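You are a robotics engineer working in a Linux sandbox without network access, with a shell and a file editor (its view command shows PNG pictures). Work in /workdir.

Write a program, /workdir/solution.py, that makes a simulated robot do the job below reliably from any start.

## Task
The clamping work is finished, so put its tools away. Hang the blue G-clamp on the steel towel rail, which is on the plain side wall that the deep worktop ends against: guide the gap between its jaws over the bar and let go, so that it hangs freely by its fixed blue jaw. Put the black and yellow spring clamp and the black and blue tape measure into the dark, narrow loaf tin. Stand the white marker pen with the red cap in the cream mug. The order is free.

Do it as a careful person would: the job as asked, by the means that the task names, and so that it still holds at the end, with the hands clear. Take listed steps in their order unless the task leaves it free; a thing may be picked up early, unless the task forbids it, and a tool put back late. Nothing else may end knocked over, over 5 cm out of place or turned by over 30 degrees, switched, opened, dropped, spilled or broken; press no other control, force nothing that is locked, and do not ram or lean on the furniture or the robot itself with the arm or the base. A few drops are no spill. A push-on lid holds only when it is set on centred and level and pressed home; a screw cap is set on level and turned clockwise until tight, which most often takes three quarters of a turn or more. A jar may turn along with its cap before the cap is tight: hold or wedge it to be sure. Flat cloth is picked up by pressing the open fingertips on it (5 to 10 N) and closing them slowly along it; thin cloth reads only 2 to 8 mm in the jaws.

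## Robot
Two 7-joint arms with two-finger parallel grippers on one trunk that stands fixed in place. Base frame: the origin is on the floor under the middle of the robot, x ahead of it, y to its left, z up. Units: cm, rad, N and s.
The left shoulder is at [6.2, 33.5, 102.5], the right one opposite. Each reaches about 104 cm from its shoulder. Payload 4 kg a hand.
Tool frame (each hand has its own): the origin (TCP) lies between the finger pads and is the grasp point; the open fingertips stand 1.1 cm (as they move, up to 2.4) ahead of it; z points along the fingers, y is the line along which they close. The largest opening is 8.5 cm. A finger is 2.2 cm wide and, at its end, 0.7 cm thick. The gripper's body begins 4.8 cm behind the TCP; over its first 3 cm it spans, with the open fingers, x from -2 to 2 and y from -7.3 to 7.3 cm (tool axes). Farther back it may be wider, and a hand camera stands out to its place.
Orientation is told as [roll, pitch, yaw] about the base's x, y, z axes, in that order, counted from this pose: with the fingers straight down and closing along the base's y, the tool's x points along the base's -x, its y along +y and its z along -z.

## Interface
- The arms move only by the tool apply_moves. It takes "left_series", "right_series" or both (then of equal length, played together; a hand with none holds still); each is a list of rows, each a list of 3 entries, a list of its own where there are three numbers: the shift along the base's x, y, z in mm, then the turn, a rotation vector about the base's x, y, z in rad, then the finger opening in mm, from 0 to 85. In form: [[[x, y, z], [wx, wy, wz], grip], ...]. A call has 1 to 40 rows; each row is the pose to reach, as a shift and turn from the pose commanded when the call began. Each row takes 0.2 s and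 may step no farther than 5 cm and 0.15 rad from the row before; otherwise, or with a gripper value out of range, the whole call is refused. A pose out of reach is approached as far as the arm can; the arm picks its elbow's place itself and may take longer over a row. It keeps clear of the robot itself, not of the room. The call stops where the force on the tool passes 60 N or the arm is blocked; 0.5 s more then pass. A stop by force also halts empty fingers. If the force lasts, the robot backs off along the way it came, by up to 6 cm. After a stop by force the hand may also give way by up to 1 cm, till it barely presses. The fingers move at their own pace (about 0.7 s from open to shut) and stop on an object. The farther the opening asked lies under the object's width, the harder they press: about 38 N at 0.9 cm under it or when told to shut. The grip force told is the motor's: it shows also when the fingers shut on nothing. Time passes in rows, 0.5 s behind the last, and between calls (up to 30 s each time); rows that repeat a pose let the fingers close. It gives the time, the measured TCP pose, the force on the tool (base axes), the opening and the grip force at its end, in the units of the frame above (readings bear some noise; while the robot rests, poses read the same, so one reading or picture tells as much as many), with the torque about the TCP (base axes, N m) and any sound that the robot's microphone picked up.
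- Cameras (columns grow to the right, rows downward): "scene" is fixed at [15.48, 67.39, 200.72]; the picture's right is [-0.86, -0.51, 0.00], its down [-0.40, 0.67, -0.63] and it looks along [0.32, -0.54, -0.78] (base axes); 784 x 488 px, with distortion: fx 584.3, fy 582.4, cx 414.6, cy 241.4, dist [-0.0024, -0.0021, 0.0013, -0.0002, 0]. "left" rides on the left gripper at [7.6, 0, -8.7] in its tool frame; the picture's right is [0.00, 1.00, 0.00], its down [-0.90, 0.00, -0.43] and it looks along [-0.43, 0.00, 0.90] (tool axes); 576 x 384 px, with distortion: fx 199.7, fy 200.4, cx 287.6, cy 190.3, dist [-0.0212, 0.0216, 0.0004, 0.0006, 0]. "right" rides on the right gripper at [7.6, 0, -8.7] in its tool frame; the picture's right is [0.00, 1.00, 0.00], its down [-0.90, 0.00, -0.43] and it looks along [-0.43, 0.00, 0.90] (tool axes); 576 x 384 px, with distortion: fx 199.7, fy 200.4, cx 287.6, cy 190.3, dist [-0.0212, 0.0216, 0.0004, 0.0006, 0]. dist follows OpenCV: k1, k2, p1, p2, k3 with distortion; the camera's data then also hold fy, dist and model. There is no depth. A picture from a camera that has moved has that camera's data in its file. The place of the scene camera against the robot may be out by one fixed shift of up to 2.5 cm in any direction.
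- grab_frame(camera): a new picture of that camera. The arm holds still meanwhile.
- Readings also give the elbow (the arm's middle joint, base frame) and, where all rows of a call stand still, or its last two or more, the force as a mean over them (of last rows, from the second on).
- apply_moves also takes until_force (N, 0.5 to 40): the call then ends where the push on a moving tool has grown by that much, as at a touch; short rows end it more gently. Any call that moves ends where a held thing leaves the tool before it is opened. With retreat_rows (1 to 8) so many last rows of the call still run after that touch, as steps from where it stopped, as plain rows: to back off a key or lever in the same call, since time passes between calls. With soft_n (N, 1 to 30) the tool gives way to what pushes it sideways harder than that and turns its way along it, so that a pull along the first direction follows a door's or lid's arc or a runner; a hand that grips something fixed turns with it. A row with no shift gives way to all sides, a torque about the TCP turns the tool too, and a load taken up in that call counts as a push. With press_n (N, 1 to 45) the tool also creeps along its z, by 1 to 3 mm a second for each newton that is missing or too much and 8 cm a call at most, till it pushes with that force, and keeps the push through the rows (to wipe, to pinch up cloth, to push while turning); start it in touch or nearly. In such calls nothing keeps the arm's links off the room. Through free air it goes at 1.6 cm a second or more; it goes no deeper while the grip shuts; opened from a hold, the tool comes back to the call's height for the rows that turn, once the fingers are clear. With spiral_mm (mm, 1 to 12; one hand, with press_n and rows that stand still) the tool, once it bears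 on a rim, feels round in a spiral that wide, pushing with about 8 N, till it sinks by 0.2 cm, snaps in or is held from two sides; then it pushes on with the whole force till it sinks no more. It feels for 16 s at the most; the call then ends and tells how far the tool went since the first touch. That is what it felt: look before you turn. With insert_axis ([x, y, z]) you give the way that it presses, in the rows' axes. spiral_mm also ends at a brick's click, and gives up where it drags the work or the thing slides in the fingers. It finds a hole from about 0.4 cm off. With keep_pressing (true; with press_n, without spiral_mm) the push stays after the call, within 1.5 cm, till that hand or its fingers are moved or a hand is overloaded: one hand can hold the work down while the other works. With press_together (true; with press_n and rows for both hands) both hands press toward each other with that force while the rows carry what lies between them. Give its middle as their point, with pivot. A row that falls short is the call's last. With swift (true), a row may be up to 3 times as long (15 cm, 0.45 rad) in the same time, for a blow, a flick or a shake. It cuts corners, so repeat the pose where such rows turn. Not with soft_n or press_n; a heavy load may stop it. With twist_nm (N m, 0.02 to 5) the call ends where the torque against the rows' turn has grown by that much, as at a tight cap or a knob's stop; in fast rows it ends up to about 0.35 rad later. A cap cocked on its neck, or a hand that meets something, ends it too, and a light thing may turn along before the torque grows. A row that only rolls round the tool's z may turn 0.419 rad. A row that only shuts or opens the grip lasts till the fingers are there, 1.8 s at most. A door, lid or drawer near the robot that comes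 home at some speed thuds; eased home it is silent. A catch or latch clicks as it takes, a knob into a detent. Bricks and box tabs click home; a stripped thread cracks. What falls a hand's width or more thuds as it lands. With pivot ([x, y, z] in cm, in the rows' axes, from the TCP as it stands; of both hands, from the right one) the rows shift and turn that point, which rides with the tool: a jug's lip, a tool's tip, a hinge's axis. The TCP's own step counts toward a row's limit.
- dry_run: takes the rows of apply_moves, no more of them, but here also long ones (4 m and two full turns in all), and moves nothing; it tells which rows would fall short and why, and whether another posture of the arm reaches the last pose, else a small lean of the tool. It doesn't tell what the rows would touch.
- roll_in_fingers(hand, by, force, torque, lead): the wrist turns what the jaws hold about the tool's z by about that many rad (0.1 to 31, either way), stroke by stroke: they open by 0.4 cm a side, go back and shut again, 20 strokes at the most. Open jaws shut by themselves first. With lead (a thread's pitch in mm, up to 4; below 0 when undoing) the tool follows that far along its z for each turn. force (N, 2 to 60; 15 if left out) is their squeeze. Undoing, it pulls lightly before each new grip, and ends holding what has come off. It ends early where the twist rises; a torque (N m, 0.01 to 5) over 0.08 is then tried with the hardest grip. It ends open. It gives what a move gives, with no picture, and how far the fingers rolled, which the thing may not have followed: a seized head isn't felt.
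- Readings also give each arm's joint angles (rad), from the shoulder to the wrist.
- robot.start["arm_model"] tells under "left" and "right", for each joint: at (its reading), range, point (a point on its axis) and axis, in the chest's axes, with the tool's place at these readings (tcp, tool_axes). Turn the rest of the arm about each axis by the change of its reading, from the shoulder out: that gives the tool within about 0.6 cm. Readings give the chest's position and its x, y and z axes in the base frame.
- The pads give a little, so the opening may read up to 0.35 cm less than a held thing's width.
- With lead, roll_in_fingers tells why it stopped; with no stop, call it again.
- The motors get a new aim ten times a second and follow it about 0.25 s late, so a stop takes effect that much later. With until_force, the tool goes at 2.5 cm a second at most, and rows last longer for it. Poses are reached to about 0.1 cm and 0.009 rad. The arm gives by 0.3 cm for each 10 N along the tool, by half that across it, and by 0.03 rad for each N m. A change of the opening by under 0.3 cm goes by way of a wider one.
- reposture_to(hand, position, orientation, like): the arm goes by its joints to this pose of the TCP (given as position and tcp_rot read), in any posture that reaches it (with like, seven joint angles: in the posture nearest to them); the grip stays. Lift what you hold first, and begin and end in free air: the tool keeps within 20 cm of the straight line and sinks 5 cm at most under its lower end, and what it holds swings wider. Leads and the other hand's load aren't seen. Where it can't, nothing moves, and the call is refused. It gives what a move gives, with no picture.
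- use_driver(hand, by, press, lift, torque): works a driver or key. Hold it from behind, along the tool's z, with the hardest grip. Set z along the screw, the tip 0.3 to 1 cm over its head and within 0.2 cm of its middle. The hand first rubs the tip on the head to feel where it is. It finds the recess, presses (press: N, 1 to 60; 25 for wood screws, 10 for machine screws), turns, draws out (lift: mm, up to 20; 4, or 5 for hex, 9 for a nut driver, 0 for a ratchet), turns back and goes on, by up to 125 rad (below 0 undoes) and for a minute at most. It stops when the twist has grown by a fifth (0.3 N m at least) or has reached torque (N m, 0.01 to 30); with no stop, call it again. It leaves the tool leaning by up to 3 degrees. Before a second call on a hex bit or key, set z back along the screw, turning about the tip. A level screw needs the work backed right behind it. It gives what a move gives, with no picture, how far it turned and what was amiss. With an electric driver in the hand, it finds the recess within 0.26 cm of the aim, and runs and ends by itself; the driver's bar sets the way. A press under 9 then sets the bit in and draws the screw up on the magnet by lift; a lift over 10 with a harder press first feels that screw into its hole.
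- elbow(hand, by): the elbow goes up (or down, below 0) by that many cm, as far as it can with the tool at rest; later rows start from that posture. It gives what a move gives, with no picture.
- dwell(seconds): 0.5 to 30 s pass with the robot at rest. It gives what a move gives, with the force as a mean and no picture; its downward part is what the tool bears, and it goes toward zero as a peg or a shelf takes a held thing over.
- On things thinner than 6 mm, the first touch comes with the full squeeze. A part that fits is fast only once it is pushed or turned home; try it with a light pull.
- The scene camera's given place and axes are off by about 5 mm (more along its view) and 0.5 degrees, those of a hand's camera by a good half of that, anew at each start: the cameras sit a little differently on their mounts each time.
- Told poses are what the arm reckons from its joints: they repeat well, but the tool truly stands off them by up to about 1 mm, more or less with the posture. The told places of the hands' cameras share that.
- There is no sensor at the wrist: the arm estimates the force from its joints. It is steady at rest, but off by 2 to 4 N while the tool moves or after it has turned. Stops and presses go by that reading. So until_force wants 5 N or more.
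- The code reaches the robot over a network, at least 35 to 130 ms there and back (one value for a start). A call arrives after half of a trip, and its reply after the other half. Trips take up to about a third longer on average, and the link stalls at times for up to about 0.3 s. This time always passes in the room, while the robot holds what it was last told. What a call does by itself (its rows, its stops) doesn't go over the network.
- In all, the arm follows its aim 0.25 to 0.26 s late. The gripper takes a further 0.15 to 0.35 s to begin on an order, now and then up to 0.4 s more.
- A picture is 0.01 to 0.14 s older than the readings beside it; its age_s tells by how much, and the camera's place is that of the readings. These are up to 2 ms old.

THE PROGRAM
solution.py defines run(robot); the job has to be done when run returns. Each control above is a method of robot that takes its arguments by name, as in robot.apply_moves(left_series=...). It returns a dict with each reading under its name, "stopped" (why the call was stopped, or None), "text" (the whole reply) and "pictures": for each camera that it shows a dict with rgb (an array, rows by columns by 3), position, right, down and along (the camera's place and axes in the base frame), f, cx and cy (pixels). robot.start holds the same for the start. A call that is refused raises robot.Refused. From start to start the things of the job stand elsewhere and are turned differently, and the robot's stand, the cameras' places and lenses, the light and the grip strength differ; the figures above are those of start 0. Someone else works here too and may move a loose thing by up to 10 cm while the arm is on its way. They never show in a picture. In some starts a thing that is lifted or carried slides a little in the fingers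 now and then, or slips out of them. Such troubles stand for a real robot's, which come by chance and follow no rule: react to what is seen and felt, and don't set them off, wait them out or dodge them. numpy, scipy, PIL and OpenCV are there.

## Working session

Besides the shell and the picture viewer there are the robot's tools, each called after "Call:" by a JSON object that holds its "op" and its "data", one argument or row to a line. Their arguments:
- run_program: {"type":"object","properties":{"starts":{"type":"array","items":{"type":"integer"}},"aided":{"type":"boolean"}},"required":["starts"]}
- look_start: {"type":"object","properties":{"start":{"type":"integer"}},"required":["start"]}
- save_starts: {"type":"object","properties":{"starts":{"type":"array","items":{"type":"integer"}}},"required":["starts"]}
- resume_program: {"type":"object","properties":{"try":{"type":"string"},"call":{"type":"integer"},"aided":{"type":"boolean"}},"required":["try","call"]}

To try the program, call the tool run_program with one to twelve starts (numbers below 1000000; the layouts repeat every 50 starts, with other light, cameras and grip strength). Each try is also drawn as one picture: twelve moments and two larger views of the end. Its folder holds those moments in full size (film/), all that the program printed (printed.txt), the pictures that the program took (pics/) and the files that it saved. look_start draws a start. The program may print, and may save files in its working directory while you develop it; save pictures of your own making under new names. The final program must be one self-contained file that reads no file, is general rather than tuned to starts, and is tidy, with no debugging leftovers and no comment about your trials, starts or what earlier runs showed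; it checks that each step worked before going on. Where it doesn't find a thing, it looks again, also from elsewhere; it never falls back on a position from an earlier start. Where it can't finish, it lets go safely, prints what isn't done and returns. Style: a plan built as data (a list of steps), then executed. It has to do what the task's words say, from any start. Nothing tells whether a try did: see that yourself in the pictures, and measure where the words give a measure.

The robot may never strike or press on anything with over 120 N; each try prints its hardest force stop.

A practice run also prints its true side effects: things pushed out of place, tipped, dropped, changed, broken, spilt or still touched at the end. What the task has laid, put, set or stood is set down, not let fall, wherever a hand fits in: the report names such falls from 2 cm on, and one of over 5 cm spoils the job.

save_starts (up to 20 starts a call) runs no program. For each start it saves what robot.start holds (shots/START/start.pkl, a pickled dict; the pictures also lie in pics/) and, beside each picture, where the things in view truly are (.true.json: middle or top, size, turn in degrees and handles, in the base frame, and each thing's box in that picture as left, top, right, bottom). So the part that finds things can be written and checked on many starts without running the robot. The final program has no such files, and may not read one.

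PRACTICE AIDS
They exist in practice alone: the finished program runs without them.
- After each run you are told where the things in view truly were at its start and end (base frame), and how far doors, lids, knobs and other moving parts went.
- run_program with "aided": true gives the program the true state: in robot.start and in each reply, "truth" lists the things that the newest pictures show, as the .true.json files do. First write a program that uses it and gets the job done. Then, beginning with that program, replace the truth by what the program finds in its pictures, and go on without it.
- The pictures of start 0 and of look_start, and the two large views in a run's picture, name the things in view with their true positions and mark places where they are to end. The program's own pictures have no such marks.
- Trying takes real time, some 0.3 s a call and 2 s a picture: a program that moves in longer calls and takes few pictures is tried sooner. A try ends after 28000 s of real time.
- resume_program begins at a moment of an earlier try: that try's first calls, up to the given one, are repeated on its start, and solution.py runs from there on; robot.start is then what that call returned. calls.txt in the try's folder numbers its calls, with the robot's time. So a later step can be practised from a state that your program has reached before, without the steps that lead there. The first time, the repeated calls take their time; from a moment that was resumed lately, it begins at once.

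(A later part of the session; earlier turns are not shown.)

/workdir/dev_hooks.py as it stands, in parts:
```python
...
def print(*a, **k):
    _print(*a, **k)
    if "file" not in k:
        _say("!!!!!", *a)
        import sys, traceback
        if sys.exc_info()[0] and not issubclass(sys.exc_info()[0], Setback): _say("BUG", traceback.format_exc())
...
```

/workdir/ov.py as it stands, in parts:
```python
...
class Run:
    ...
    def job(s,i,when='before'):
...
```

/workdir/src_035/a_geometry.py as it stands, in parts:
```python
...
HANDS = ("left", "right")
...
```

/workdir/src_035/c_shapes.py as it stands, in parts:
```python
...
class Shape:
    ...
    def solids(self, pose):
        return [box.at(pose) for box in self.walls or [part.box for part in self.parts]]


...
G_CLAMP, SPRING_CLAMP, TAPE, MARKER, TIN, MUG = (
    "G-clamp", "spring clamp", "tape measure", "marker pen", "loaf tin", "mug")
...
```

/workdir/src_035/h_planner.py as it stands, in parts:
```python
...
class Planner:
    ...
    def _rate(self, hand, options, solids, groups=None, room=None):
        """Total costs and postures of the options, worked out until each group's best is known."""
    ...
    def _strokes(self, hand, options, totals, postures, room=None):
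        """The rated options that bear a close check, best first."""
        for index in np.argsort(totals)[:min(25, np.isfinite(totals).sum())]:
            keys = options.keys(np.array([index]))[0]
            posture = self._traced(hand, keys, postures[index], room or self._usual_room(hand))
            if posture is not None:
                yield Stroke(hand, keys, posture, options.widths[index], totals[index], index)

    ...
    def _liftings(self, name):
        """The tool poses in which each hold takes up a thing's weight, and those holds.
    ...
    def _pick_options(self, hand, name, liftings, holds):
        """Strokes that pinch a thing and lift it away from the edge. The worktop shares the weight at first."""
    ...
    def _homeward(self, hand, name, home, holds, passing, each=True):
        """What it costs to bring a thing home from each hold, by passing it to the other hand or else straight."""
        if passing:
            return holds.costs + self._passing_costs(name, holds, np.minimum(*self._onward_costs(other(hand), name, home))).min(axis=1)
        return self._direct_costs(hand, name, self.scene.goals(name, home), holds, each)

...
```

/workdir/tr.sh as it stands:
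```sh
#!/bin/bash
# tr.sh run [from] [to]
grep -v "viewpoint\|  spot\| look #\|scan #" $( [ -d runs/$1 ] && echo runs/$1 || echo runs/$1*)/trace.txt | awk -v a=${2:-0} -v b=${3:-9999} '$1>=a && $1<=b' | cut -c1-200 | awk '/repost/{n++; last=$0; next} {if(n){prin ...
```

Call:
{"op": "run_program", "data": {
  "starts": [208,209,216,218,219,222,225,227,228,229,230,232],
  "aided": true
}}

```text
start 208: the program ran to its end; ended at 425 s after 176 calls; force stops 0; side effects: none; picture: runs/035_start208/film.png
truly, at the start (base frame, cm): spring clamp middle [44.4, 37.2, 91.2], turned -45.0 degrees; loaf tin middle [45.3, 52.3, 93.5], turned -45.0 degrees; tape measure middle [28.6, 47.5, 93.3], turned -177.0 degrees; marker pen middle [6.2, 69.5, 90.9], turned 119.0 degrees; mug top [22.3, 73.5, 90.7], turned 165.0 degrees; g clamp middle [65.6, 23.6, 91.3], turned 63.0 degrees; towel rail top [61.9, -40.7, 110.7], turned -45.0 degrees; 13 amp fuse middle [41.6, 68.2, 90.3], turned 35.0 degrees; mug middle [20.5, 73.9, 94.7], turned 165.0 degrees; flat bit middle [60.1, 52.6, 90.3], turned -5.0 degrees
truly, at the end (base frame, cm): spring clamp middle [48.6, 51.4, 91.6], turned -48.0 degrees; loaf tin middle [45.4, 52.4, 93.5], turned -44.0 degrees; tape measure middle [40.6, 57.4, 93.7], turned 135.0 degrees; marker pen middle [21.1, 74.6, 97.2], turned 139.0 degrees; g clamp middle [73.4, -29.8, 103.2], turned -76.0 degrees; towel rail top [61.9, -40.7, 110.7], turned -45.0 degrees
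truly, parts that move: spare battery release button turns from 0 (shut) to 14 (open) degrees: -0 at the start, -0 to -0 on the way, -0 at the end; meter dial turns from 0 (shut) to 165 (open) degrees: 0 at the start, 0 to 0 on the way, 0 at the end; top tool drawer slides from 0 (shut) to 420 (open) mm: 0 at the start, 0 to 0 on the way, 0 at the end
put the spring clamp into the loaf tin: no grasp of the spring clamp leads to the loaf tin
All the tools are put away.
sim time 425 pictures 40

start 209: the program ran to its end; ended at 415 s after 184 calls; force stops 0; side effects: none; picture: runs/035_start209/film.png
truly, at the start (base frame, cm): spring clamp middle [47.9, 40.7, 91.2], turned -45.0 degrees; loaf tin middle [48.8, 55.9, 93.5], turned -45.0 degrees; tape measure middle [31.5, 52.9, 93.3], turned -157.0 degrees; marker pen middle [14.0, 69.7, 90.9], turned -67.0 degrees; mug top [28.0, 70.7, 90.7], turned 75.0 degrees; g clamp middle [71.1, 20.8, 91.3], turned 137.0 degrees; towel rail top [65.4, -37.1, 110.7], turned -45.0 degrees
truly, at the end (base frame, cm): spring clamp middle [49.5, 52.9, 91.7], turned 130.0 degrees; loaf tin middle [48.8, 55.9, 93.5], turned -45.0 degrees; tape measure middle [43.5, 61.0, 95.0], turned 135.0 degrees; marker pen middle [28.6, 70.5, 97.4], turned 5.0 degrees; g clamp middle [73.9, -29.3, 103.2], turned -43.0 degrees; towel rail top [65.4, -37.1, 110.7], turned -45.0 degrees
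truly, parts that move: spare battery release button turns from 0 (shut) to 14 (open) degrees: -0 at the start, -0 to -0 on the way, -0 at the end; top tool drawer slides from 0 (shut) to 420 (open) mm: 0 at the start, 0 to 0 on the way, 0 at the end; second tool drawer slides from 0 (shut) to 420 (open) mm: 0 at the start, 0 to 0 on the way, 0 at the end; meter dial turns from 0 (shut) to 165 (open) degrees: 0 at the start, 0 to 0 on the way, 0 at the end; spray bottle trigger turns from 0 (shut) to 20 (open) degrees: -0 at the start, -0 to -0 on the way, -0 at the end
stand the marker pen in the mug: the marker pen is no longer where it was
All the tools are put away.
sim time 415 pictures 43

start 216: the program ran to its end; ended at 515 s after 193 calls; force stops 0; side effects: none; picture: runs/035_start216/film.png
truly, at the start (base frame, cm): spring clamp middle [61.9, 14.5, 91.2], turned 74.0 degrees; loaf tin middle [74.0, 25.0, 93.5], turned -90.0 degrees; tape measure middle [58.8, 29.6, 93.3], turned 84.0 degrees; marker pen middle [59.8, 62.8, 90.9], turned 172.0 degrees; mug top [68.9, 47.2, 90.7], turned 41.0 degrees; g clamp middle [64.8, -4.7, 91.3], turned 144.0 degrees; towel rail top [20.0, -52.5, 110.7], turned -90.0 degrees; mug middle [70.3, 48.4, 94.7], turned 41.0 degrees
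truly, at the end (base frame, cm): spring clamp middle [76.9, 21.6, 91.6], turned -87.0 degrees; loaf tin middle [74.1, 24.3, 93.5], turned -90.0 degrees; tape measure middle [73.6, 32.7, 93.7], turned -178.0 degrees; marker pen middle [69.5, 48.3, 97.4], turned 66.0 degrees; g clamp middle [35.6, -52.9, 103.2], turned -124.0 degrees; towel rail top [20.0, -52.5, 110.7], turned -90.0 degrees
truly, parts that move: spare battery release button turns from 0 (shut) to 14 (open) degrees: -0 at the start, -0 to -0 on the way, -0 at the end; top tool drawer slides from 0 (shut) to 420 (open) mm: 0 at the start, 0 to 0 on the way, 0 at the end; meter dial turns from 0 (shut) to 165 (open) degrees: 0 at the start, 0 to 0 on the way, 0 at the end
hang the G-clamp on the towel rail: the G-clamp is no longer where it was
All the tools are put away.
sim time 515 pictures 47

start 218: the program ran to its end; ended at 545 s after 217 calls; force stops 0; side effects: none; picture: runs/035_start218/film.png
truly, at the start (base frame, cm): spring clamp middle [48.0, 40.7, 91.2], turned -45.0 degrees; loaf tin middle [48.8, 55.9, 93.5], turned -45.0 degrees; tape measure middle [34.8, 53.9, 93.3], turned -49.0 degrees; marker pen middle [17.7, 79.9, 90.9], turned -20.0 degrees; mug top [31.5, 65.9, 90.7], turned 52.0 degrees; g clamp middle [66.7, 26.4, 91.3], turned 3.0 degrees; towel rail top [65.4, -37.1, 110.7], turned -45.0 degrees; mug middle [32.6, 67.3, 94.7], turned 52.0 degrees; flat bit middle [63.6, 56.1, 90.3], turned -5.0 degrees; 13 amp fuse middle [45.2, 71.7, 90.3], turned 35.0 degrees
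truly, at the end (base frame, cm): spring clamp middle [46.6, 56.6, 91.6], turned 131.0 degrees; loaf tin middle [49.2, 55.8, 93.5], turned -44.0 degrees; tape measure middle [54.5, 51.4, 93.7], turned -40.0 degrees; marker pen middle [31.2, 66.0, 97.4], turned -12.0 degrees; mug top [31.5, 65.9, 90.7], turned 52.0 degrees; g clamp middle [76.3, -27.0, 103.2], turned -47.0 degrees; towel rail top [65.4, -37.1, 110.7], turned -45.0 degrees
truly, parts that move: spare battery release button turns from 0 (shut) to 14 (open) degrees: -0 at the start, -0 to -0 on the way, -0 at the end; top tool drawer slides from 0 (shut) to 420 (open) mm: 0 at the start, 0 to 0 on the way, 0 at the end; second tool drawer slides from 0 (shut) to 420 (open) mm: 0 at the start, 0 to 0 on the way, 0 at the end; meter dial turns from 0 (shut) to 165 (open) degrees: 0 at the start, 0 to 0 on the way, 0 at the end; cleaning cupboard left door turns from 0 (shut) to 100 (open) degrees: 0 at the start, 0 to 0 on the way, 0 at the end; spray bottle trigger turns from 0 (shut) to 20 (open) degrees: -0 at the start, -0 to -0 on the way, -0 at the end
put the spring clamp into the loaf tin: the left hand met something 2.3 cm before its aim
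put the spring clamp into the loaf tin: no grasp of the spring clamp leads to the loaf tin
All the tools are put away.
sim time 545 pictures 45

start 219: the program ran to its end; ended at 488 s after 202 calls; force stops 0; side effects: none; picture: runs/035_start219/film.png
truly, at the start (base frame, cm): spring clamp middle [57.7, 9.8, 91.2], turned -90.0 degrees; loaf tin middle [69.0, 20.0, 93.5], turned -90.0 degrees; tape measure middle [57.8, 27.4, 93.3], turned -86.0 degrees; marker pen middle [63.5, 44.7, 90.9], turned -57.0 degrees; mug top [60.4, 63.3, 90.7], turned -36.0 degrees; g clamp middle [63.0, -13.6, 91.3], turned -2.0 degrees; towel rail top [15.0, -57.5, 110.7], turned -90.0 degrees
truly, at the end (base frame, cm): spring clamp middle [67.3, 23.0, 91.6], turned 88.0 degrees; loaf tin middle [69.0, 20.0, 93.5], turned -90.0 degrees; tape measure middle [68.9, 11.1, 93.7], turned 0.0 degrees; marker pen middle [59.7, 63.6, 97.4], turned -24.0 degrees; g clamp middle [15.8, -58.1, 103.2], turned 171.0 degrees; towel rail top [15.0, -57.5, 110.7], turned -90.0 degrees
truly, parts that move: spare battery release button turns from 0 (shut) to 14 (open) degrees: -0 at the start, -0 to -0 on the way, -0 at the end; meter dial turns from 0 (shut) to 165 (open) degrees: 0 at the start, 0 to 0 on the way, 0 at the end; top tool drawer slides from 0 (shut) to 420 (open) mm: 0 at the start, 0 to 0 on the way, 0 at the end
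All the tools are put away.
sim time 488 pictures 45

start 222: the program ran to its end; ended at 413 s after 182 calls; force stops 0; side effects: none; picture: runs/035_start222/film.png
truly, at the start (base frame, cm): spring clamp middle [60.8, -4.0, 91.3], turned -65.0 degrees; loaf tin middle [74.0, 5.0, 93.5], turned -90.0 degrees; tape measure middle [62.8, 25.3, 93.3], turned 71.0 degrees; marker pen middle [67.1, 42.6, 90.9], turned -28.0 degrees; mug top [74.8, 32.6, 90.7], turned -91.0 degrees; g clamp middle [67.0, -33.0, 91.3], turned 79.0 degrees; towel rail top [20.0, -72.5, 110.7], turned -90.0 degrees
truly, at the end (base frame, cm): spring clamp middle [72.2, 8.0, 91.6], turned 89.0 degrees; loaf tin middle [74.0, 5.0, 93.5], turned -90.0 degrees; tape measure middle [74.5, -3.8, 93.7], turned 1.0 degrees; marker pen middle [75.4, 31.0, 97.3], turned -66.0 degrees; mug top [74.8, 32.6, 90.7], turned -91.0 degrees; g clamp middle [19.6, -73.2, 103.2], turned -152.0 degrees; towel rail top [20.0, -72.5, 110.7], turned -90.0 degrees
truly, parts that move: spare battery release button turns from 0 (shut) to 14 (open) degrees: -0 at the start, -0 to -0 on the way, -0 at the end; spray bottle trigger turns from 0 (shut) to 20 (open) degrees: -0 at the start, -0 to -0 on the way, -0 at the end; top tool drawer slides from 0 (shut) to 420 (open) mm: 0 at the start, 0 to 0 on the way, 0 at the end; meter dial turns from 0 (shut) to 165 (open) degrees: 0 at the start, 0 to 0 on the way, 0 at the end
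All the tools are put away.
sim time 413 pictures 42

start 225: the program ran to its end; ended at 795 s after 311 calls; force stops 0; side effects: marker on the floor; picture: runs/035_start225/film.png
truly, at the start (base frame, cm): spring clamp middle [46.6, 35.1, 91.2], turned 145.0 degrees; loaf tin middle [45.3, 52.3, 93.5], turned -45.0 degrees; tape measure middle [30.7, 50.6, 93.3], turned -78.0 degrees; marker pen middle [19.4, 61.2, 90.9], turned 142.0 degrees; mug top [23.7, 70.9, 90.7], turned -44.0 degrees; g clamp middle [65.5, 21.3, 91.3], turned 136.0 degrees; towel rail top [61.9, -40.7, 110.7], turned -45.0 degrees; mug middle [25.0, 69.7, 94.7], turned -44.0 degrees; 13 amp fuse middle [41.6, 68.2, 90.3], turned 35.0 degrees; flat bit middle [60.1, 52.6, 90.3], turned -5.0 degrees; scorched heating element middle [56.3, 68.3, 91.4], turned -75.0 degrees
truly, at the end (base frame, cm): spring clamp middle [49.2, 52.2, 91.6], turned -41.0 degrees; loaf tin middle [45.2, 52.2, 93.5], turned -45.0 degrees; tape measure middle [39.5, 56.9, 93.7], turned 44.0 degrees; g clamp middle [51.2, -51.9, 103.2], turned -41.0 degrees; towel rail top [61.9, -40.7, 110.7], turned -45.0 degrees
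truly, parts that move: top tool drawer slides from 0 (shut) to 420 (open) mm: 0 at the start, 0 to 0 on the way, 0 at the end; spare battery release button turns from 0 (shut) to 14 (open) degrees: -0 at the start, -0 to -0 on the way, -0 at the end; meter dial turns from 0 (shut) to 165 (open) degrees: 0 at the start, 0 to 0 on the way, 0 at the end; direction switch slides from -4 (shut) to 4 (open) mm: -0 at the start, -0 to -0 on the way, -0 at the end; driver trigger slides from 0 (shut) to 8 (open) mm: -0 at the start, -0 to -0 on the way, -0 at the end; spray bottle trigger turns from 0 (shut) to 20 (open) degrees: -0 at the start, -0 to -0 on the way, -0 at the end; driver chuck turns from 0 (shut) to 360 (open) degrees: -0 at the start, -0 to -0 on the way, -0 at the end; battery release button turns from 0 (shut) to 14 (open) degrees: -0 at the start, -0 to -0 on the way, -0 at the end
stand the marker pen in the mug: the marker pen was not found
stand the marker pen in the mug: the fingers shut to 0.0 cm where the marker pen should be 1.8 cm wide
stand the marker pen in the mug: the marker pen is no longer where it was
stand the marker pen in the mug: the fingers shut to 0.0 cm where the marker pen should be 1.8 cm wide
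stand the marker pen in the mug: the marker pen was never where the hand had aimed
stand the marker pen in the mug: no grasp of the marker pen leads to the mug
stand the marker pen in the mug: no grasp of the marker pen leads to the mug
Not done: stand the marker pen in the mug
sim time 795 pictures 87

start 227: the program ran to its end; ended at 447 s after 197 calls; force stops 0; side effects: none; picture: runs/035_start227/film.png
truly, at the start (base frame, cm): spring clamp middle [48.9, 40.1, 91.2], turned 134.0 degrees; loaf tin middle [48.8, 55.9, 93.5], turned -45.0 degrees; tape measure middle [49.3, 31.7, 93.3], turned 134.0 degrees; marker pen middle [32.8, 75.8, 90.9], turned 122.0 degrees; g clamp middle [68.0, 25.0, 91.3], turned -177.0 degrees; towel rail top [65.4, -37.1, 110.7], turned -45.0 degrees; flat bit middle [63.6, 56.1, 90.3], turned -5.0 degrees; 13 amp fuse middle [45.2, 71.7, 90.3], turned 35.0 degrees
truly, at the end (base frame, cm): spring clamp middle [47.2, 57.1, 91.7], turned 128.0 degrees; loaf tin middle [49.1, 55.4, 93.5], turned -45.0 degrees; tape measure middle [55.7, 49.6, 93.7], turned -134.0 degrees; marker pen middle [12.4, 72.8, 97.4], turned 153.0 degrees; g clamp middle [62.8, -40.6, 103.2], turned -82.0 degrees; towel rail top [65.4, -37.1, 110.7], turned -45.0 degrees
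truly, parts that move: spare battery release button turns from 0 (shut) to 14 (open) degrees: -0 at the start, -0 to -0 on the way, -0 at the end; spray bottle trigger turns from 0 (shut) to 20 (open) degrees: -0 at the start, -0 to -0 on the way, -0 at the end; meter dial turns from 0 (shut) to 165 (open) degrees: 0 at the start, 0 to 0 on the way, 0 at the end; top tool drawer slides from 0 (shut) to 420 (open) mm: 0 at the start, 0 to 0 on the way, 0 at the end
All the tools are put away.
sim time 447 pictures 45

start 228: the program ran to its end; ended at 453 s after 188 calls; force stops 0; side effects: none; picture: runs/035_start228/film.png
truly, at the start (base frame, cm): spring clamp middle [44.4, 44.2, 91.2], turned -45.0 degrees; loaf tin middle [45.3, 59.4, 93.5], turned -45.0 degrees; tape measure middle [29.0, 51.1, 93.3], turned 132.0 degrees; marker pen middle [23.1, 69.7, 90.9], turned 57.0 degrees; mug top [6.8, 76.2, 90.7], turned -12.0 degrees; g clamp middle [65.1, 31.9, 91.3], turned 65.0 degrees; towel rail top [61.9, -33.6, 110.7], turned -45.0 degrees
truly, at the end (base frame, cm): spring clamp middle [41.7, 60.7, 91.6], turned 132.0 degrees; loaf tin middle [44.9, 59.7, 93.5], turned -45.0 degrees; tape measure middle [50.2, 53.1, 93.7], turned 45.0 degrees; marker pen middle [5.2, 77.2, 97.3], turned 152.0 degrees; mug top [6.8, 76.2, 90.7], turned -12.0 degrees; g clamp middle [69.6, -26.6, 103.2], turned -75.0 degrees; towel rail top [61.9, -33.6, 110.7], turned -45.0 degrees
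truly, parts that move: top tool drawer slides from 0 (shut) to 420 (open) mm: 0 at the start, 0 to 0 on the way, 0 at the end; meter dial turns from 0 (shut) to 165 (open) degrees: 0 at the start, 0 to 0 on the way, 0 at the end; spare battery release button turns from 0 (shut) to 14 (open) degrees: -0 at the start, -0 to -0 on the way, -0 at the end
stand the marker pen in the mug: the marker pen is no longer where it was
All the tools are put away.
sim time 453 pictures 43

start 229: the program ran to its end; ended at 460 s after 188 calls; force stops 0; side effects: none; picture: runs/035_start229/film.png
truly, at the start (base frame, cm): spring clamp middle [52.7, 4.9, 91.2], turned -90.0 degrees; loaf tin middle [64.0, 15.0, 93.5], turned -90.0 degrees; tape measure middle [49.3, 19.0, 93.3], turned -90.0 degrees; marker pen middle [57.8, 41.5, 90.9], turned 177.0 degrees; mug top [63.3, 52.5, 90.7], turned -2.0 degrees; g clamp middle [54.7, -17.4, 91.3], turned 79.0 degrees; towel rail top [10.0, -62.5, 110.7], turned -90.0 degrees
truly, at the end (base frame, cm): spring clamp middle [63.3, 17.6, 91.6], turned 81.0 degrees; loaf tin middle [64.3, 15.0, 93.5], turned -90.0 degrees; tape measure middle [63.9, 6.0, 93.7], turned 0.0 degrees; marker pen middle [64.0, 54.0, 97.4], turned 63.0 degrees; mug top [63.3, 52.5, 90.7], turned -2.0 degrees; g clamp middle [16.7, -63.1, 103.2], turned -170.0 degrees; towel rail top [10.0, -62.5, 110.7], turned -90.0 degrees
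truly, parts that move: spare battery release button turns from 0 (shut) to 14 (open) degrees: -0 at the start, -0 to -0 on the way, -0 at the end; top tool drawer slides from 0 (shut) to 420 (open) mm: 0 at the start, 0 to 0 on the way, 0 at the end; spray bottle trigger turns from 0 (shut) to 20 (open) degrees: -0 at the start, -0 to -0 on the way, -0 at the end; meter dial turns from 0 (shut) to 165 (open) degrees: 0 at the start, 0 to 0 on the way, 0 at the end
All the tools are put away.
sim time 460 pictures 44

start 230: the program ran to its end; ended at 374 s after 159 calls; force stops 0; side effects: none; picture: runs/035_start230/film.png
truly, at the start (base frame, cm): spring clamp middle [62.7, -10.2, 91.2], turned -90.0 degrees; loaf tin middle [74.0, 0.0, 93.5], turned -90.0 degrees; tape measure middle [60.4, 9.1, 93.3], turned -167.0 degrees; marker pen middle [64.7, 33.1, 90.9], turned 91.0 degrees; mug top [58.2, 18.4, 90.7], turned -7.0 degrees; g clamp middle [65.0, -33.3, 91.3], turned 176.0 degrees; towel rail top [20.0, -77.5, 110.7], turned -90.0 degrees; mug middle [60.0, 18.2, 94.7], turned -7.0 degrees
truly, at the end (base frame, cm): spring clamp middle [73.3, 2.4, 91.6], turned 80.0 degrees; loaf tin middle [74.0, 0.0, 93.5], turned -90.0 degrees; tape measure middle [73.6, -8.9, 93.7], turned 180.0 degrees; marker pen middle [58.5, 18.5, 97.4], turned 67.0 degrees; g clamp middle [19.7, -78.2, 103.2], turned -122.0 degrees; towel rail top [20.0, -77.5, 110.7], turned -90.0 degrees
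truly, parts that move: spare battery release button turns from 0 (shut) to 14 (open) degrees: -0 at the start, -0 to -0 on the way, -0 at the end; top tool drawer slides from 0 (shut) to 420 (open) mm: 0 at the start, 0 to 0 on the way, 0 at the end; second tool drawer slides from 0 (shut) to 420 (open) mm: 0 at the start, 0 to 0 on the way, 0 at the end; meter dial turns from 0 (shut) to 165 (open) degrees: 0 at the start, 0 to 0 on the way, 0 at the end
All the tools are put away.
sim time 374 pictures 38

start 232: the program ran to its end; ended at 447 s after 193 calls; force stops 0; side effects: none; picture: runs/035_start232/film.png
truly, at the start (base frame, cm): spring clamp middle [62.7, -5.2, 91.2], turned -90.0 degrees; loaf tin middle [74.0, 5.0, 93.5], turned -90.0 degrees; tape measure middle [58.5, 14.9, 93.3], turned 16.0 degrees; marker pen middle [71.4, 30.5, 90.9], turned 177.0 degrees; mug top [66.4, 44.9, 90.7], turned 101.0 degrees; g clamp middle [65.3, -23.5, 91.3], turned -177.0 degrees; towel rail top [20.0, -72.5, 110.7], turned -90.0 degrees
truly, at the end (base frame, cm): spring clamp middle [73.3, 7.4, 91.6], turned 81.0 degrees; loaf tin middle [74.0, 5.0, 93.5], turned -90.0 degrees; tape measure middle [74.0, -3.9, 93.7], turned 0.0 degrees; marker pen middle [65.5, 43.9, 97.0], turned -123.0 degrees; mug top [66.4, 44.9, 90.7], turned 101.0 degrees; g clamp middle [19.6, -73.0, 103.2], turned -109.0 degrees; towel rail top [20.0, -72.5, 110.7], turned -90.0 degrees
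truly, parts that move: spare battery release button turns from 0 (shut) to 14 (open) degrees: -0 at the start, -0 to -0 on the way, -0 at the end; top tool drawer slides from 0 (shut) to 420 (open) mm: 0 at the start, 0 to 0 on the way, 0 at the end; second tool drawer slides from 0 (shut) to 420 (open) mm: 0 at the start, 0 to 0 on the way, 0 at the end; meter dial turns from 0 (shut) to 165 (open) degrees: 0 at the start, 0 to 0 on the way, 0 at the end; spray bottle trigger turns from 0 (shut) to 20 (open) degrees: -0 at the start, -0 to -0 on the way, -0 at the end
hang the G-clamp on the towel rail: the G-clamp left the fingers
All the tools are put away.
sim time 447 pictures 45
```

```bash
cd /workdir; grep -n "stand the marker" runs/035_start225/trace.txt | head -3; awk '/===== stand the marker/{f=1} f' runs/035_start225/trace.txt | grep -v viewpoint | cut -c1-190 | head -90
```

```text
220: 240.9  58 ===== stand the marker pen in the mug
347: 370.7 116 !!!!! stand the marker pen in the mug: the marker pen was not found
423: 481.6 132 ===== stand the marker pen in the mug
 240.9  58 ===== stand the marker pen in the mug
 240.9  63    best grasp marker pen None
 240.9  75 TURN marker pen left c-47.9 lean24 w1.8 from (19.3 60.8 90.9 y141) to (-3.7 88.7 91.3 y-23) tip [ 4.4 -0.  -0.5]
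 262.3  75    repost r (56.0 13.8 123.1 y25) w8.50/0 F [-3.  0.  1.]  
 265.2  75    repost r (48.7 -11.9 128.6 y70) w8.50/0 F [-3. -0.  3.]  
 268.0  75    repost r (30.9 -32.9 130.5 y91) w8.50/0 F [-1.  1.  1.]  
 271.0  75    repost l (20.6 61.4 106.1 y121) w8.50/0 F [ 0.  3. -1.]  
 272.2  75    repost l (15.0 64.1 104.7 y141) w8.50/0 F [-0.  3. -1.]  
 272.2  75 look #27l [  7.  71. 110.]
 272.2  76    spot #27l mug (23.6 71.0 90.0 y-43) m0.81 v1.00 o0.46 d0.57
 272.2  76    spot #27l marker pen (19.1 61.4 90.9 y141) m0.58 v0.96 o0.54 d0.62
 272.2  76    spot #27l marker pen (19.1 61.3 90.9 y140) m0.56 v0.96 o0.55 d0.21
 274.8  76    apply_ l (15.0 64.1 104.7 y141) w3.80/0 F [ 0.  3. -2.]  
 278.5  76    apply_ l (13.4 66.0 97.1 y140) w3.80/0 F [ 0. -0.  0.]  
 278.5  76 look #28l [  5.  73. 102.]
 278.5  76    spot #28l marker pen (19.1 61.2 90.9 y139) m0.52 v0.78 o0.52 d0.11
 278.5  76    confirm #28l marker pen True
 282.2  76    apply_ l (15.0 64.7 92.6 y140) w3.80/0 F [-2. -0.  2.]  
 283.7  76    apply_ l (15.0 64.8 92.7 y140) w2.05/42 F [-1.  0.  2.]  
 284.5  76    apply_ l (15.0 64.8 93.0 y140) w2.05/42 F [-0. -0. -0.]  
 287.8  76    apply_ l (12.9 71.4 93.0 y108) w2.00/42 F [ 1. -1.  0.]  
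 290.8  76    apply_ l (11.4 77.2 93.0 y75) w2.00/43 F [-2.  0. -1.]  
 293.3  77    apply_ l (9.4 81.2 93.0 y42) w2.00/43 F [-1. -1. -1.]  
 295.6  77    apply_ l (6.1 84.0 93.1 y9) w2.00/42 F [-0.  1.  1.]  
 298.4  77    apply_ l (1.3 86.6 93.0 y-23) w2.00/42 F [-0. -0.  1.]  
 299.7  77    apply_ l (1.3 86.6 93.0 y-23) w3.75/0 F [-0. -0.  1.]  
 302.0  77    apply_ l (1.3 86.6 105.0 y-23) w3.75/0 F [-0. -1. -2.]  
 303.8  77    apply_ l (1.4 86.6 105.0 y-22) w8.50/0 F [ 0. -1. -1.]  
 306.4  78    repost l (-2.4 88.6 107.2 y-1) w8.50/0 F [ 0. -2. -2.]  
 309.0  78    repost l (-10.0 86.7 111.0 y57) w8.50/0 F [ 1. -2.  1.]  
 309.0  78 look #29l [ -4.  88. 121.]
 309.0  78    spot #29l marker pen (-5.4 84.7 90.9 y-133) m-0.00 v0.60 o-0.04 d14.30
 309.0  79    scan #29l G-(65.7 20.7 91.0 y135) mu(24.1 71.0 90.0 y-44) lo(45.6 52.4 90.0 y134) sp(48.1 50.7 91.7 y-40) ta(40.1 57.2 93.7 y44)
 309.0  79    spot #29l mug (24.1 71.0 90.0 y-44) m0.00 v0.00 o0.00 d0.00
 313.1  79    repost l (-4.5 85.3 118.7 y67) w8.50/0 F [ 1. -2. -0.]  
 313.1  79 look #30l [ -4.  89. 130.]
 313.1  81    scan #30l G-(65.7 20.7 91.0 y135) mu(24.1 71.0 90.0 y-44) lo(45.6 52.4 90.0 y134) sp(48.1 50.7 91.7 y-40) ta(40.1 57.2 93.7 y44) ma(27.8 105.8 90.9 y45)
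 313.1  81    spot #30l mug (23.9 71.2 90.0 y-43) m0.84 v1.00 o0.46 d0.35
 317.1  82    repost l (9.1 94.3 114.4 y54) w8.50/0 F [-0. -2. -1.]  
 318.5  82    repost l (26.2 98.6 109.3 y41) w8.50/0 F [ 0. -4.  2.]  
 318.5  82 look #31l [ 27. 100. 121.]
 318.5  82    spot #31l marker pen (28.8 94.1 90.9 y132) m0.51 v0.51 o0.17 d16.41
 318.5  82    scan #31l G-(65.7 20.7 91.0 y135) mu(24.1 71.0 90.0 y-44) lo(45.6 52.4 90.0 y134) sp(48.1 50.7 91.7 y-40) ta(40.1 57.2 93.7 y44) ma(27.8 105.8 90.9 y45)
 318.5  83    spot #31l mug (22.7 67.7 90.0 y50) m0.95 v0.14 o0.10 d9.28
 318.5  83    spot #31l marker pen (28.8 94.1 90.9 y132) m0.51 v0.51 o0.17 d16.41
 322.7  85    repost l (20.2 100.3 107.8 y48) w8.50/0 F [ 1. -2. -1.]  
 324.4  85    repost l (21.5 102.1 110.5 y55) w8.50/0 F [-1. -2. -0.]  
 324.4  85 look #32l [ 27. 104. 121.]
 324.4  85    spot #32l marker pen (27.0 107.2 90.9 y36) m0.19 v0.98 o0.08 d2.72
 324.4  87    scan #32l G-(65.7 20.7 91.0 y135) mu(24.1 71.0 90.0 y-44) lo(45.6 52.4 90.0 y134) sp(48.1 50.7 91.7 y-40) ta(40.1 57.2 93.7 y44) ma(27.6 91.0 90.9 y-75)
 324.4  87    spot #32l mug (23.8 71.1 90.0 y-40) m0.92 v0.03 o0.02 d0.61
 324.4  88    spot #32l marker pen (26.5 92.0 92.7 y-85) m0.70 v0.59 o0.21 d3.89
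 330.1  88    repost l (28.4 87.5 113.1 y79) w8.50/0 F [ 1. -1. -0.]  
 330.1  88 look #33l [ 27.  93. 123.]
 330.1  89    spot #33l marker pen (39.7 82.9 91.3 y34) m0.33 v0.98 o0.19 d20.99
 330.1  92    scan #33l G-(65.7 20.7 91.0 y135) mu(24.1 71.0 90.0 y-44) lo(45.6 52.4 90.0 y134) sp(48.1 50.7 91.7 y-40) ta(40.1 57.2 93.7 y44)
 330.1  92    spot #33l mug (24.0 71.0 90.0 y-40) m0.96 v0.46 o0.29 d0.46
 330.1  92 look #34s [ 94.  76. 178.]
 330.1  94    scan #34s G-(65.7 20.7 91.0 y135) mu(24.1 71.0 90.0 y-44) lo(45.6 52.4 90.0 y134) sp(48.1 50.7 91.7 y-40) ta(40.1 57.2 93.7 y44)
 338.1  94    repost l (16.3 69.8 118.5 y97) w8.50/0 F [ 0. -1. -1.]  
 338.1  94 look #35l [ 14.  75. 129.]
 338.1  96    scan #35l G-(65.7 20.7 91.0 y135) mu(24.1 71.0 90.0 y-44) lo(45.6 52.4 90.0 y134) sp(48.1 50.7 91.7 y-40) ta(40.1 57.2 93.7 y44)
 338.1  96    spot #35l mug (23.7 71.4 90.0 y-43) m0.90 v1.00 o0.47 d0.61
 338.1  96 look #36s [ 94.  76. 178.]
 338.1  98    scan #36s G-(65.7 20.7 91.0 y135) mu(23.7 71.4 90.0 y-43) lo(45.6 52.4 90.0 y134) sp(48.1 50.7 91.7 y-40) ta(40.1 57.2 93.7 y44)
 344.6  98    repost l (13.2 94.3 117.2 y93) w8.50/0 F [ 2. -2.  1.]  
 344.6  98 look #37l [ 13.  98. 128.]
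 344.6  99    scan #37l G-(65.7 20.7 91.0 y135) mu(23.7 71.4 90.0 y-43) lo(45.6 52.4 90.0 y134) sp(48.1 50.7 91.7 y-40) ta(40.1 57.2 93.7 y44) ma(49.1 81.7 90.9 y-49)
 344.6  99    spot #37l mug (23.4 71.2 90.0 y-38) m0.92 v0.13 o0.07 d0.65
 348.2 100    repost l (27.7 91.5 113.9 y48) w8.50/0 F [ 1. -3. -1.]  
 350.2 100    repost l (41.7 85.0 111.5 y4) w8.50/0 F [-0. -2.  1.]  
 350.2 100 look #38l [ 48.  82. 121.]
 350.2 100    spot #38l marker pen (41.5 83.6 90.9 y33) m0.53 v0.51 o0.18 d13.01
 350.2 100    scan #38l G-(65.7 20.7 91.0 y135) mu(23.7 71.4 90.0 y-43) lo(45.6 52.4 90.0 y134) sp(48.1 50.7 91.7 y-40) ta(40.1 57.2 93.7 y44) ma(49.1 81.7 90.9 y-49)
 350.2 100    spot #38l mug (24.1 71.2 90.0 y-44) m0.92 v0.13 o0.06 d0.52
 350.2 101    spot #38l loaf tin (55.9 65.2 90.0 y92) m0.45 v0.37 o0.04 d26.29
 350.2 101    spot #38l marker pen (41.5 83.6 90.9 y33) m0.53 v0.51 o0.18 d13.01
 353.0 101    apply_ l (42.2 85.8 113.6 y7) w8.50/0 F [-0. -3. -0.]  
 353.0 101 look #39l [ 47.  84. 124.]
 353.0 102    spot #39l marker pen (41.3 83.7 90.9 y29) m0.55 v0.50 o0.17 d12.79
 353.0 102    scan #39l G-(65.7 20.7 91.0 y135) mu(23.7 71.4 90.0 y-43) lo(45.6 52.4 90.0 y134) sp(48.1 50.7 91.7 y-40) ta(40.1 57.2 93.7 y44) ma(49.1 81.7 90.9 y-49)
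 353.0 102    spot #39l mug (24.3 71.5 90.0 y-49) m0.89 v0.11 o0.06 d1.05
 353.0 102    spot #39l loaf tin (45.5 52.5 90.0 y135) m0.66 v0.13 o0.07 d0.40
 353.0 103    spot #39l marker pen (41.3 83.7 90.9 y29) m0.55 v0.50 o0.17 d12.79
 355.5 103    apply_ l (42.8 84.0 112.1 y7) w8.50/0 F [ 1. -3.  0.]  
 355.5 103 look #40l [ 47.  83. 123.]
 355.5 103    spot #40l marker pen (40.6 82.4 90.9 y34) m0.33 v0.98 o0.19 d13.44
 355.5 106    scan #40l G-(65.7 20.7 91.0 y135) mu(23.7 71.4 90.0 y-43) lo(45.6 52.4 90.0 y134) sp(48.1 50.7 91.7 y-40) ta(40.1 57.2 93.7 y44)
 355.5 106    spot #40l mug (24.0 70.5 90.0 y43) m0.83 v0.22 o0.14 d9.73
 355.5 106    spot #40l loaf tin (39.3 54.5 90.0 y45) m0.68 v0.52 o0.17 d24.36
```

```bash
cd /workdir && python ov.py 035_start225 0 26 27 28 29 30
```

```text
(no output)
```

View /workdir/view/o.png

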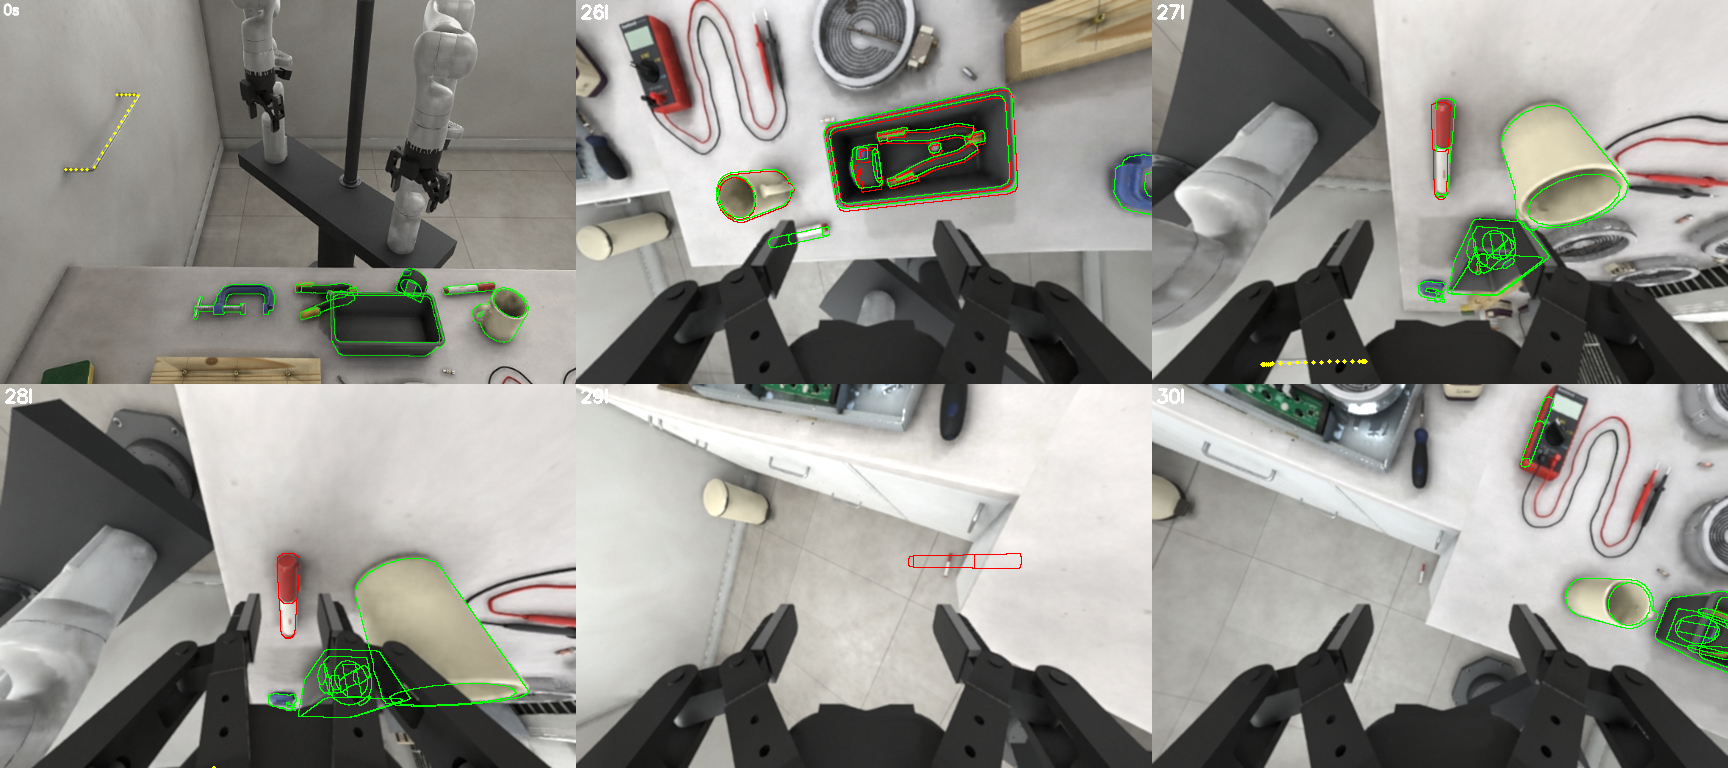

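```bash
cd /workdir && for s in 208 218; do ./tr.sh 035_start$s | awk '/put the spring clamp into the loaf tin/{f=1} f' | head -30 | cut -c1-170; done; grep -n "look #" runs/035_start208/trace.txt | head -14;  grep -n "look #" runs/035_start218/trace.txt | head -16
```

```text
 66.3 18 ===== put the spring clamp into the loaf tin
 66.3 29 best grasp spring clamp None
 66.3 36 !!!!! put the spring clamp into the loaf tin: no grasp of the spring clamp leads to the loaf tin
 66.3 36 ===== False
 66.3 36 ===== set down what is held
 66.3 36 ===== True
 66.3 36 ===== put the tape measure into the loaf tin
 66.3 42 best grasp tape measure left c2.2 lean12 w3.5
 66.3 42 PICK tape measure left c2.2 lean12 w3.5 at[ 0.2 0. -0.1] z[ 0.21 0. -0.98] y[-0. 1. 0.] bite1.79
 98.6 42 repost l (28.5 47.5 106.7 y1) w8.50/0 F [ 3. 3. -0.] x3
 101.6 43 mv l (28.5 47.5 106.7 y1) w5.52/0 F [3. 3. 0.] 
 105.0 43 mv l (29.6 47.5 99.6 y8) w5.52/0 F [-1. 1. -2.] 
 105.0 43 confirm #11l tape measure True
 108.7 43 mv l (28.7 47.5 94.7 y8) w5.52/0 F [ 0. -0. -1.] 
 110.3 43 mv l (28.7 47.5 94.8 y8) w3.19/29 F [-1. -0. 1.] 
 113.3 43 mv l (31.7 51.3 98.1 y8) w3.19/29 F [ 1. 0. -2.] 
 115.0 43 mv l (31.7 51.3 106.8 y8) w3.19/29 F [ 2. 1. -0.] 
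 115.0 43 fit_load #12l d0.79 at[-0. -0. -0.2] z[ 0.35 0. -0.94] y[0. 1. 0.]
 115.0 46 PLACE loaf tin left c1.7 lean8 w3.2 (40.2 57.6 94.2 y134)
 129.0 47 repost r (38.7 23.5 109.8 y114) w8.50/0 F [ 1. -2. -0.] x5
 129.0 48 fit_load #13l #14r d0.78 at[ 0.2 -0. -0.2] z[ 0.2 -0. -0.98] y[-0. 1. -0.]
 129.0 48 confirm #13l #14r loaf tin True
 129.0 50 PLACE loaf tin left c0.4 lean0 w3.2 (40.2 57.6 94.2 y134)
 132.5 50 mv l (40.1 57.7 107.5 y-45) w3.19/29 F [ 1. 0. -1.] 
 134.6 50 mv l (40.1 57.7 103.3 y-45) w3.19/29 F [ 0. -1. -3.] 
 136.6 50 mv l (40.2 57.6 100.0 y-45) w3.19/30 F [-0. 2. -3.] 
 142.2 50 dwell after: stopped in row 26 (left hand): the force on the tool changed by as much as was asked; the commanded pose now lies on the row's line, as far along a
 143.6 50 mv l (40.1 57.8 95.7 y-45) w3.19/30 F [ 1. -0. -5.] 
 143.6 50 confirm #15l #16r loaf tin True
 145.5 50 mv l (40.1 57.8 95.7 y-45) w5.24/0 F [ 0. -0. -2.] 
 68.6 16 ===== put the spring clamp into the loaf tin
 68.6 22 best grasp spring clamp left c4.9 lean12 w1.5
 68.6 22 PICK spring clamp left c4.9 lean12 w1.5 at[-2.1 -2.7 -0.1] z[ 0.2 0.05 -0.98] y[ 0.22 -0.97 0. ] bite1.20
 83.3 22 repost l (42.9 38.7 104.7 y-32) w8.50/0 F [-2. 0. 0.] x4
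 85.9 23 mv l (42.9 38.7 104.6 y-32) w3.49/0 F [-2. 0. 0.] 
 89.6 23 mv l (42.2 39.4 97.4 y-32) w3.49/0 F [0. 2. 1.] 
 89.6 23 confirm #10l spring clamp True
 92.4 23 mv l (42.8 39.1 94.8 y-31) w3.49/0 F [-1. 0. 1.] stopped in row 10 (left hand): the force on the tool changed by as much as was asked; the 
 92.4 23 !!!!! put the spring clamp into the loaf tin: the left hand met something 2.3 cm before its aim
 94.4 23 mv l (42.7 38.6 104.5 y-31) w3.49/0 F [-0. -0. -0.] 
 96.2 23 mv l (42.7 38.6 104.5 y-31) w8.50/0 F [-0. 0. -0.] 
 96.2 33 best grasp spring clamp left c5.3 lean12 w1.5
 96.2 33 PICK spring clamp left c5.3 lean12 w1.5 at[-2.1 -2.7 -0.1] z[ 0.2 0.05 -0.98] y[-0.22 0.97 0. ] bite1.20
 119.6 34 repost l (43.1 38.7 104.5 y148) w8.50/0 F [ 1. -1. -0.] x4
 119.6 46 best grasp spring clamp None
 119.6 51 !!!!! put the spring clamp into the loaf tin: no grasp of the spring clamp leads to the loaf tin
 119.6 51 ===== False
 119.6 51 ===== set down what is held
 119.6 51 ===== True
 119.6 51 ===== put the tape measure into the loaf tin
 119.6 54 best grasp tape measure left c2.8 lean12 w3.5
 119.6 54 PICK tape measure left c2.8 lean12 w3.5 at[0.1 0. 1.1] z[ 0.21 0. -0.98] y[-0. 1. 0.] bite1.59
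 144.5 55 repost l (34.6 53.8 107.9 y131) w8.50/0 F [ 1. -1. -1.] x2
 147.5 56 mv l (34.6 53.9 107.9 y131) w5.52/0 F [ 1. -1. -1.] 
 151.0 56 mv l (34.2 54.4 100.8 y138) w5.52/0 F [1. 0. 1.] 
 151.0 56 confirm #13l tape measure True
 154.6 56 mv l (35.1 53.7 96.0 y138) w5.52/0 F [-1. 0. 1.] 
 156.2 56 mv l (35.1 53.7 96.0 y137) w3.21/41 F [-2. 0. 0.] 
 158.6 56 mv l (36.2 55.4 99.4 y138) w3.21/41 F [-1. 0. -3.] 
 160.4 56 mv l (36.3 55.2 107.9 y137) w3.21/41 F [-1. -0. -4.] 
2:   0.0   0 look #0s [101.  43. 200.]
12:  27.9   8 look #1s [101.  43. 200.]
19:  31.3   9 look #2r [ 39. -21. 137.]
24:  35.0   9 look #3r [ 49. -13. 113.]
30:  40.5  10 look #4r [ 50. -38. 136.]
37:  44.0  11 look #5l [ 45.  50. 124.]
49:  49.2  12 look #6l [ 65.  23. 123.]
60:  56.0  14 look #7l [ 24.  71. 126.]
70:  61.3  15 look #8l [ 29.  47. 123.]
82:  66.3  17 look #9l [  7.  69. 123.]
101:  98.6  42 look #10l [ 38.  48. 114.]
107: 105.0  43 look #11l [ 39.  49. 107.]
114: 115.0  43 look #12l [ 41.  53. 114.]
123: 129.0  48 look #13l [ 47.  51. 115.]
2:   0.0   0 look #0s [ 71.  84. 200.]
12:  28.6   8 look #1s [ 71.  84. 200.]
20:  33.6   8 look #2l [ 42.  -9. 135.]
26:  41.0  10 look #3l [ 53. -11. 113.]
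31:  44.1  11 look #4r [ 52. -34. 136.]
40:  52.1  11 look #5l [ 49.  57. 125.]
51:  57.3  13 look #6l [ 35.  40. 115.]
56:  61.8  14 look #7l [ 67.  26. 122.]
67:  68.6  15 look #8l [ 14.  81. 120.]
81:  83.3  22 look #9l [ 48.  36. 115.]
89:  89.6  23 look #10l [ 47.  36. 108.]
102: 119.6  34 look #11l [ 35.  44. 112.]
118: 144.5  55 look #12l [ 29.  61. 115.]
127: 151.0  56 look #13l [ 27.  61. 108.]
134: 160.4  56 look #14l [ 29.  61. 115.]
143: 173.4  60 look #15l [ 46.  59. 114.]
```

```bash
cd /workdir && cat > t_a.py <<'E'
from ov import *
import warnings; warnings.simplefilter("ignore")
from tp1 import lean,desc
r=Run('035_start225'); j=r.job(26,'after'); p=j.planner; name=MARKER; home=MUG
print({n:P[:3,3].round(1) for n,P in j.scene.poses.items()}, j.scene.homes)
for hand in HANDS:
    liftings,holds=p._liftings(name); options=p._pick_options(hand,name,liftings,holds)
    print(hand,len(holds.costs),np.isfinite(options.costs).sum())
    holds.costs,post=p._rate(hand,options,j.scene.solids(name),np.arange(len(holds.costs)))
    good=np.argsort(holds.costs)[:min(120,np.isfinite(holds.costs).sum())]
    print(' pickable',len(good))
    for i in good[:12]: print('  ',holds.tools[i][:3,3].round(1),holds.tools[i][:3,2].round(2),holds.tools[i][:3,0].round(2),holds.costs[i].round(1))
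    if len(good):
        for passing in (False,True):
            t=p._homeward(hand,name,home,holds[good],passing,each=False); print(' ',passing,np.sort(t)[:5])
    print(len(list(p._strokes(hand,options,holds.costs,post))))
E
python t_a.py
```

```text
{'G-clamp': array([65.7, 20.7, 91. ]), 'mug': array([24.1, 71. , 90. ]), 'loaf tin': array([45.6, 52.4, 90. ]), 'marker pen': array([19.3, 60.8, 90.9]), 'spring clamp': array([48.1, 50.7, 91.6]), 'tape measure': array([40.1, 57.2, 93.7])} {'spring clamp': 'loaf tin', 'tape measure': 'loaf tin'}
left 330 330
 pickable 42
   [-5.4 -0.   1.7] [ 0.41  0.   -0.91] [0.91 0.   0.41] 1.1
   [-5.4 -0.   1.7] [ 0.41  0.   -0.91] [-0.91 -0.   -0.41] 1.1
   [-5.8 -0.   1.7] [ 0.59  0.   -0.81] [0.81 0.   0.59] 1.2
   [-5.4 -0.   1.9] [ 0.41  0.   -0.91] [0.91 0.   0.41] 1.3
   [-5.  -0.   1.7] [ 0.21  0.   -0.98] [0.98 0.   0.21] 1.5
   [-5.  -0.   1.8] [ 0.21  0.   -0.98] [0.98 0.   0.21] 1.6
   [-5.  -0.   1.7] [ 0.21  0.   -0.98] [-0.98 -0.   -0.21] 1.6
   [-5.9 -0.   1.8] [ 0.59  0.   -0.81] [0.81 0.   0.59] 1.6
   [-5.  -0.   1.8] [ 0.21  0.   -0.98] [-0.98 -0.   -0.21] 1.6
   [-5.4 -0.   1.9] [ 0.41  0.   -0.91] [0.91 0.   0.41] 1.7
   [-5.4 -0.   1.9] [ 0.41  0.   -0.91] [-0.91 -0.   -0.41] 1.7
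   [-5.4 -0.   1.9] [ 0.41  0.   -0.91] [-0.91 -0.   -0.41] 1.8
  False [inf inf inf inf inf]
  True [inf inf inf inf inf]
25
right 330 0
 pickable 0
0
```

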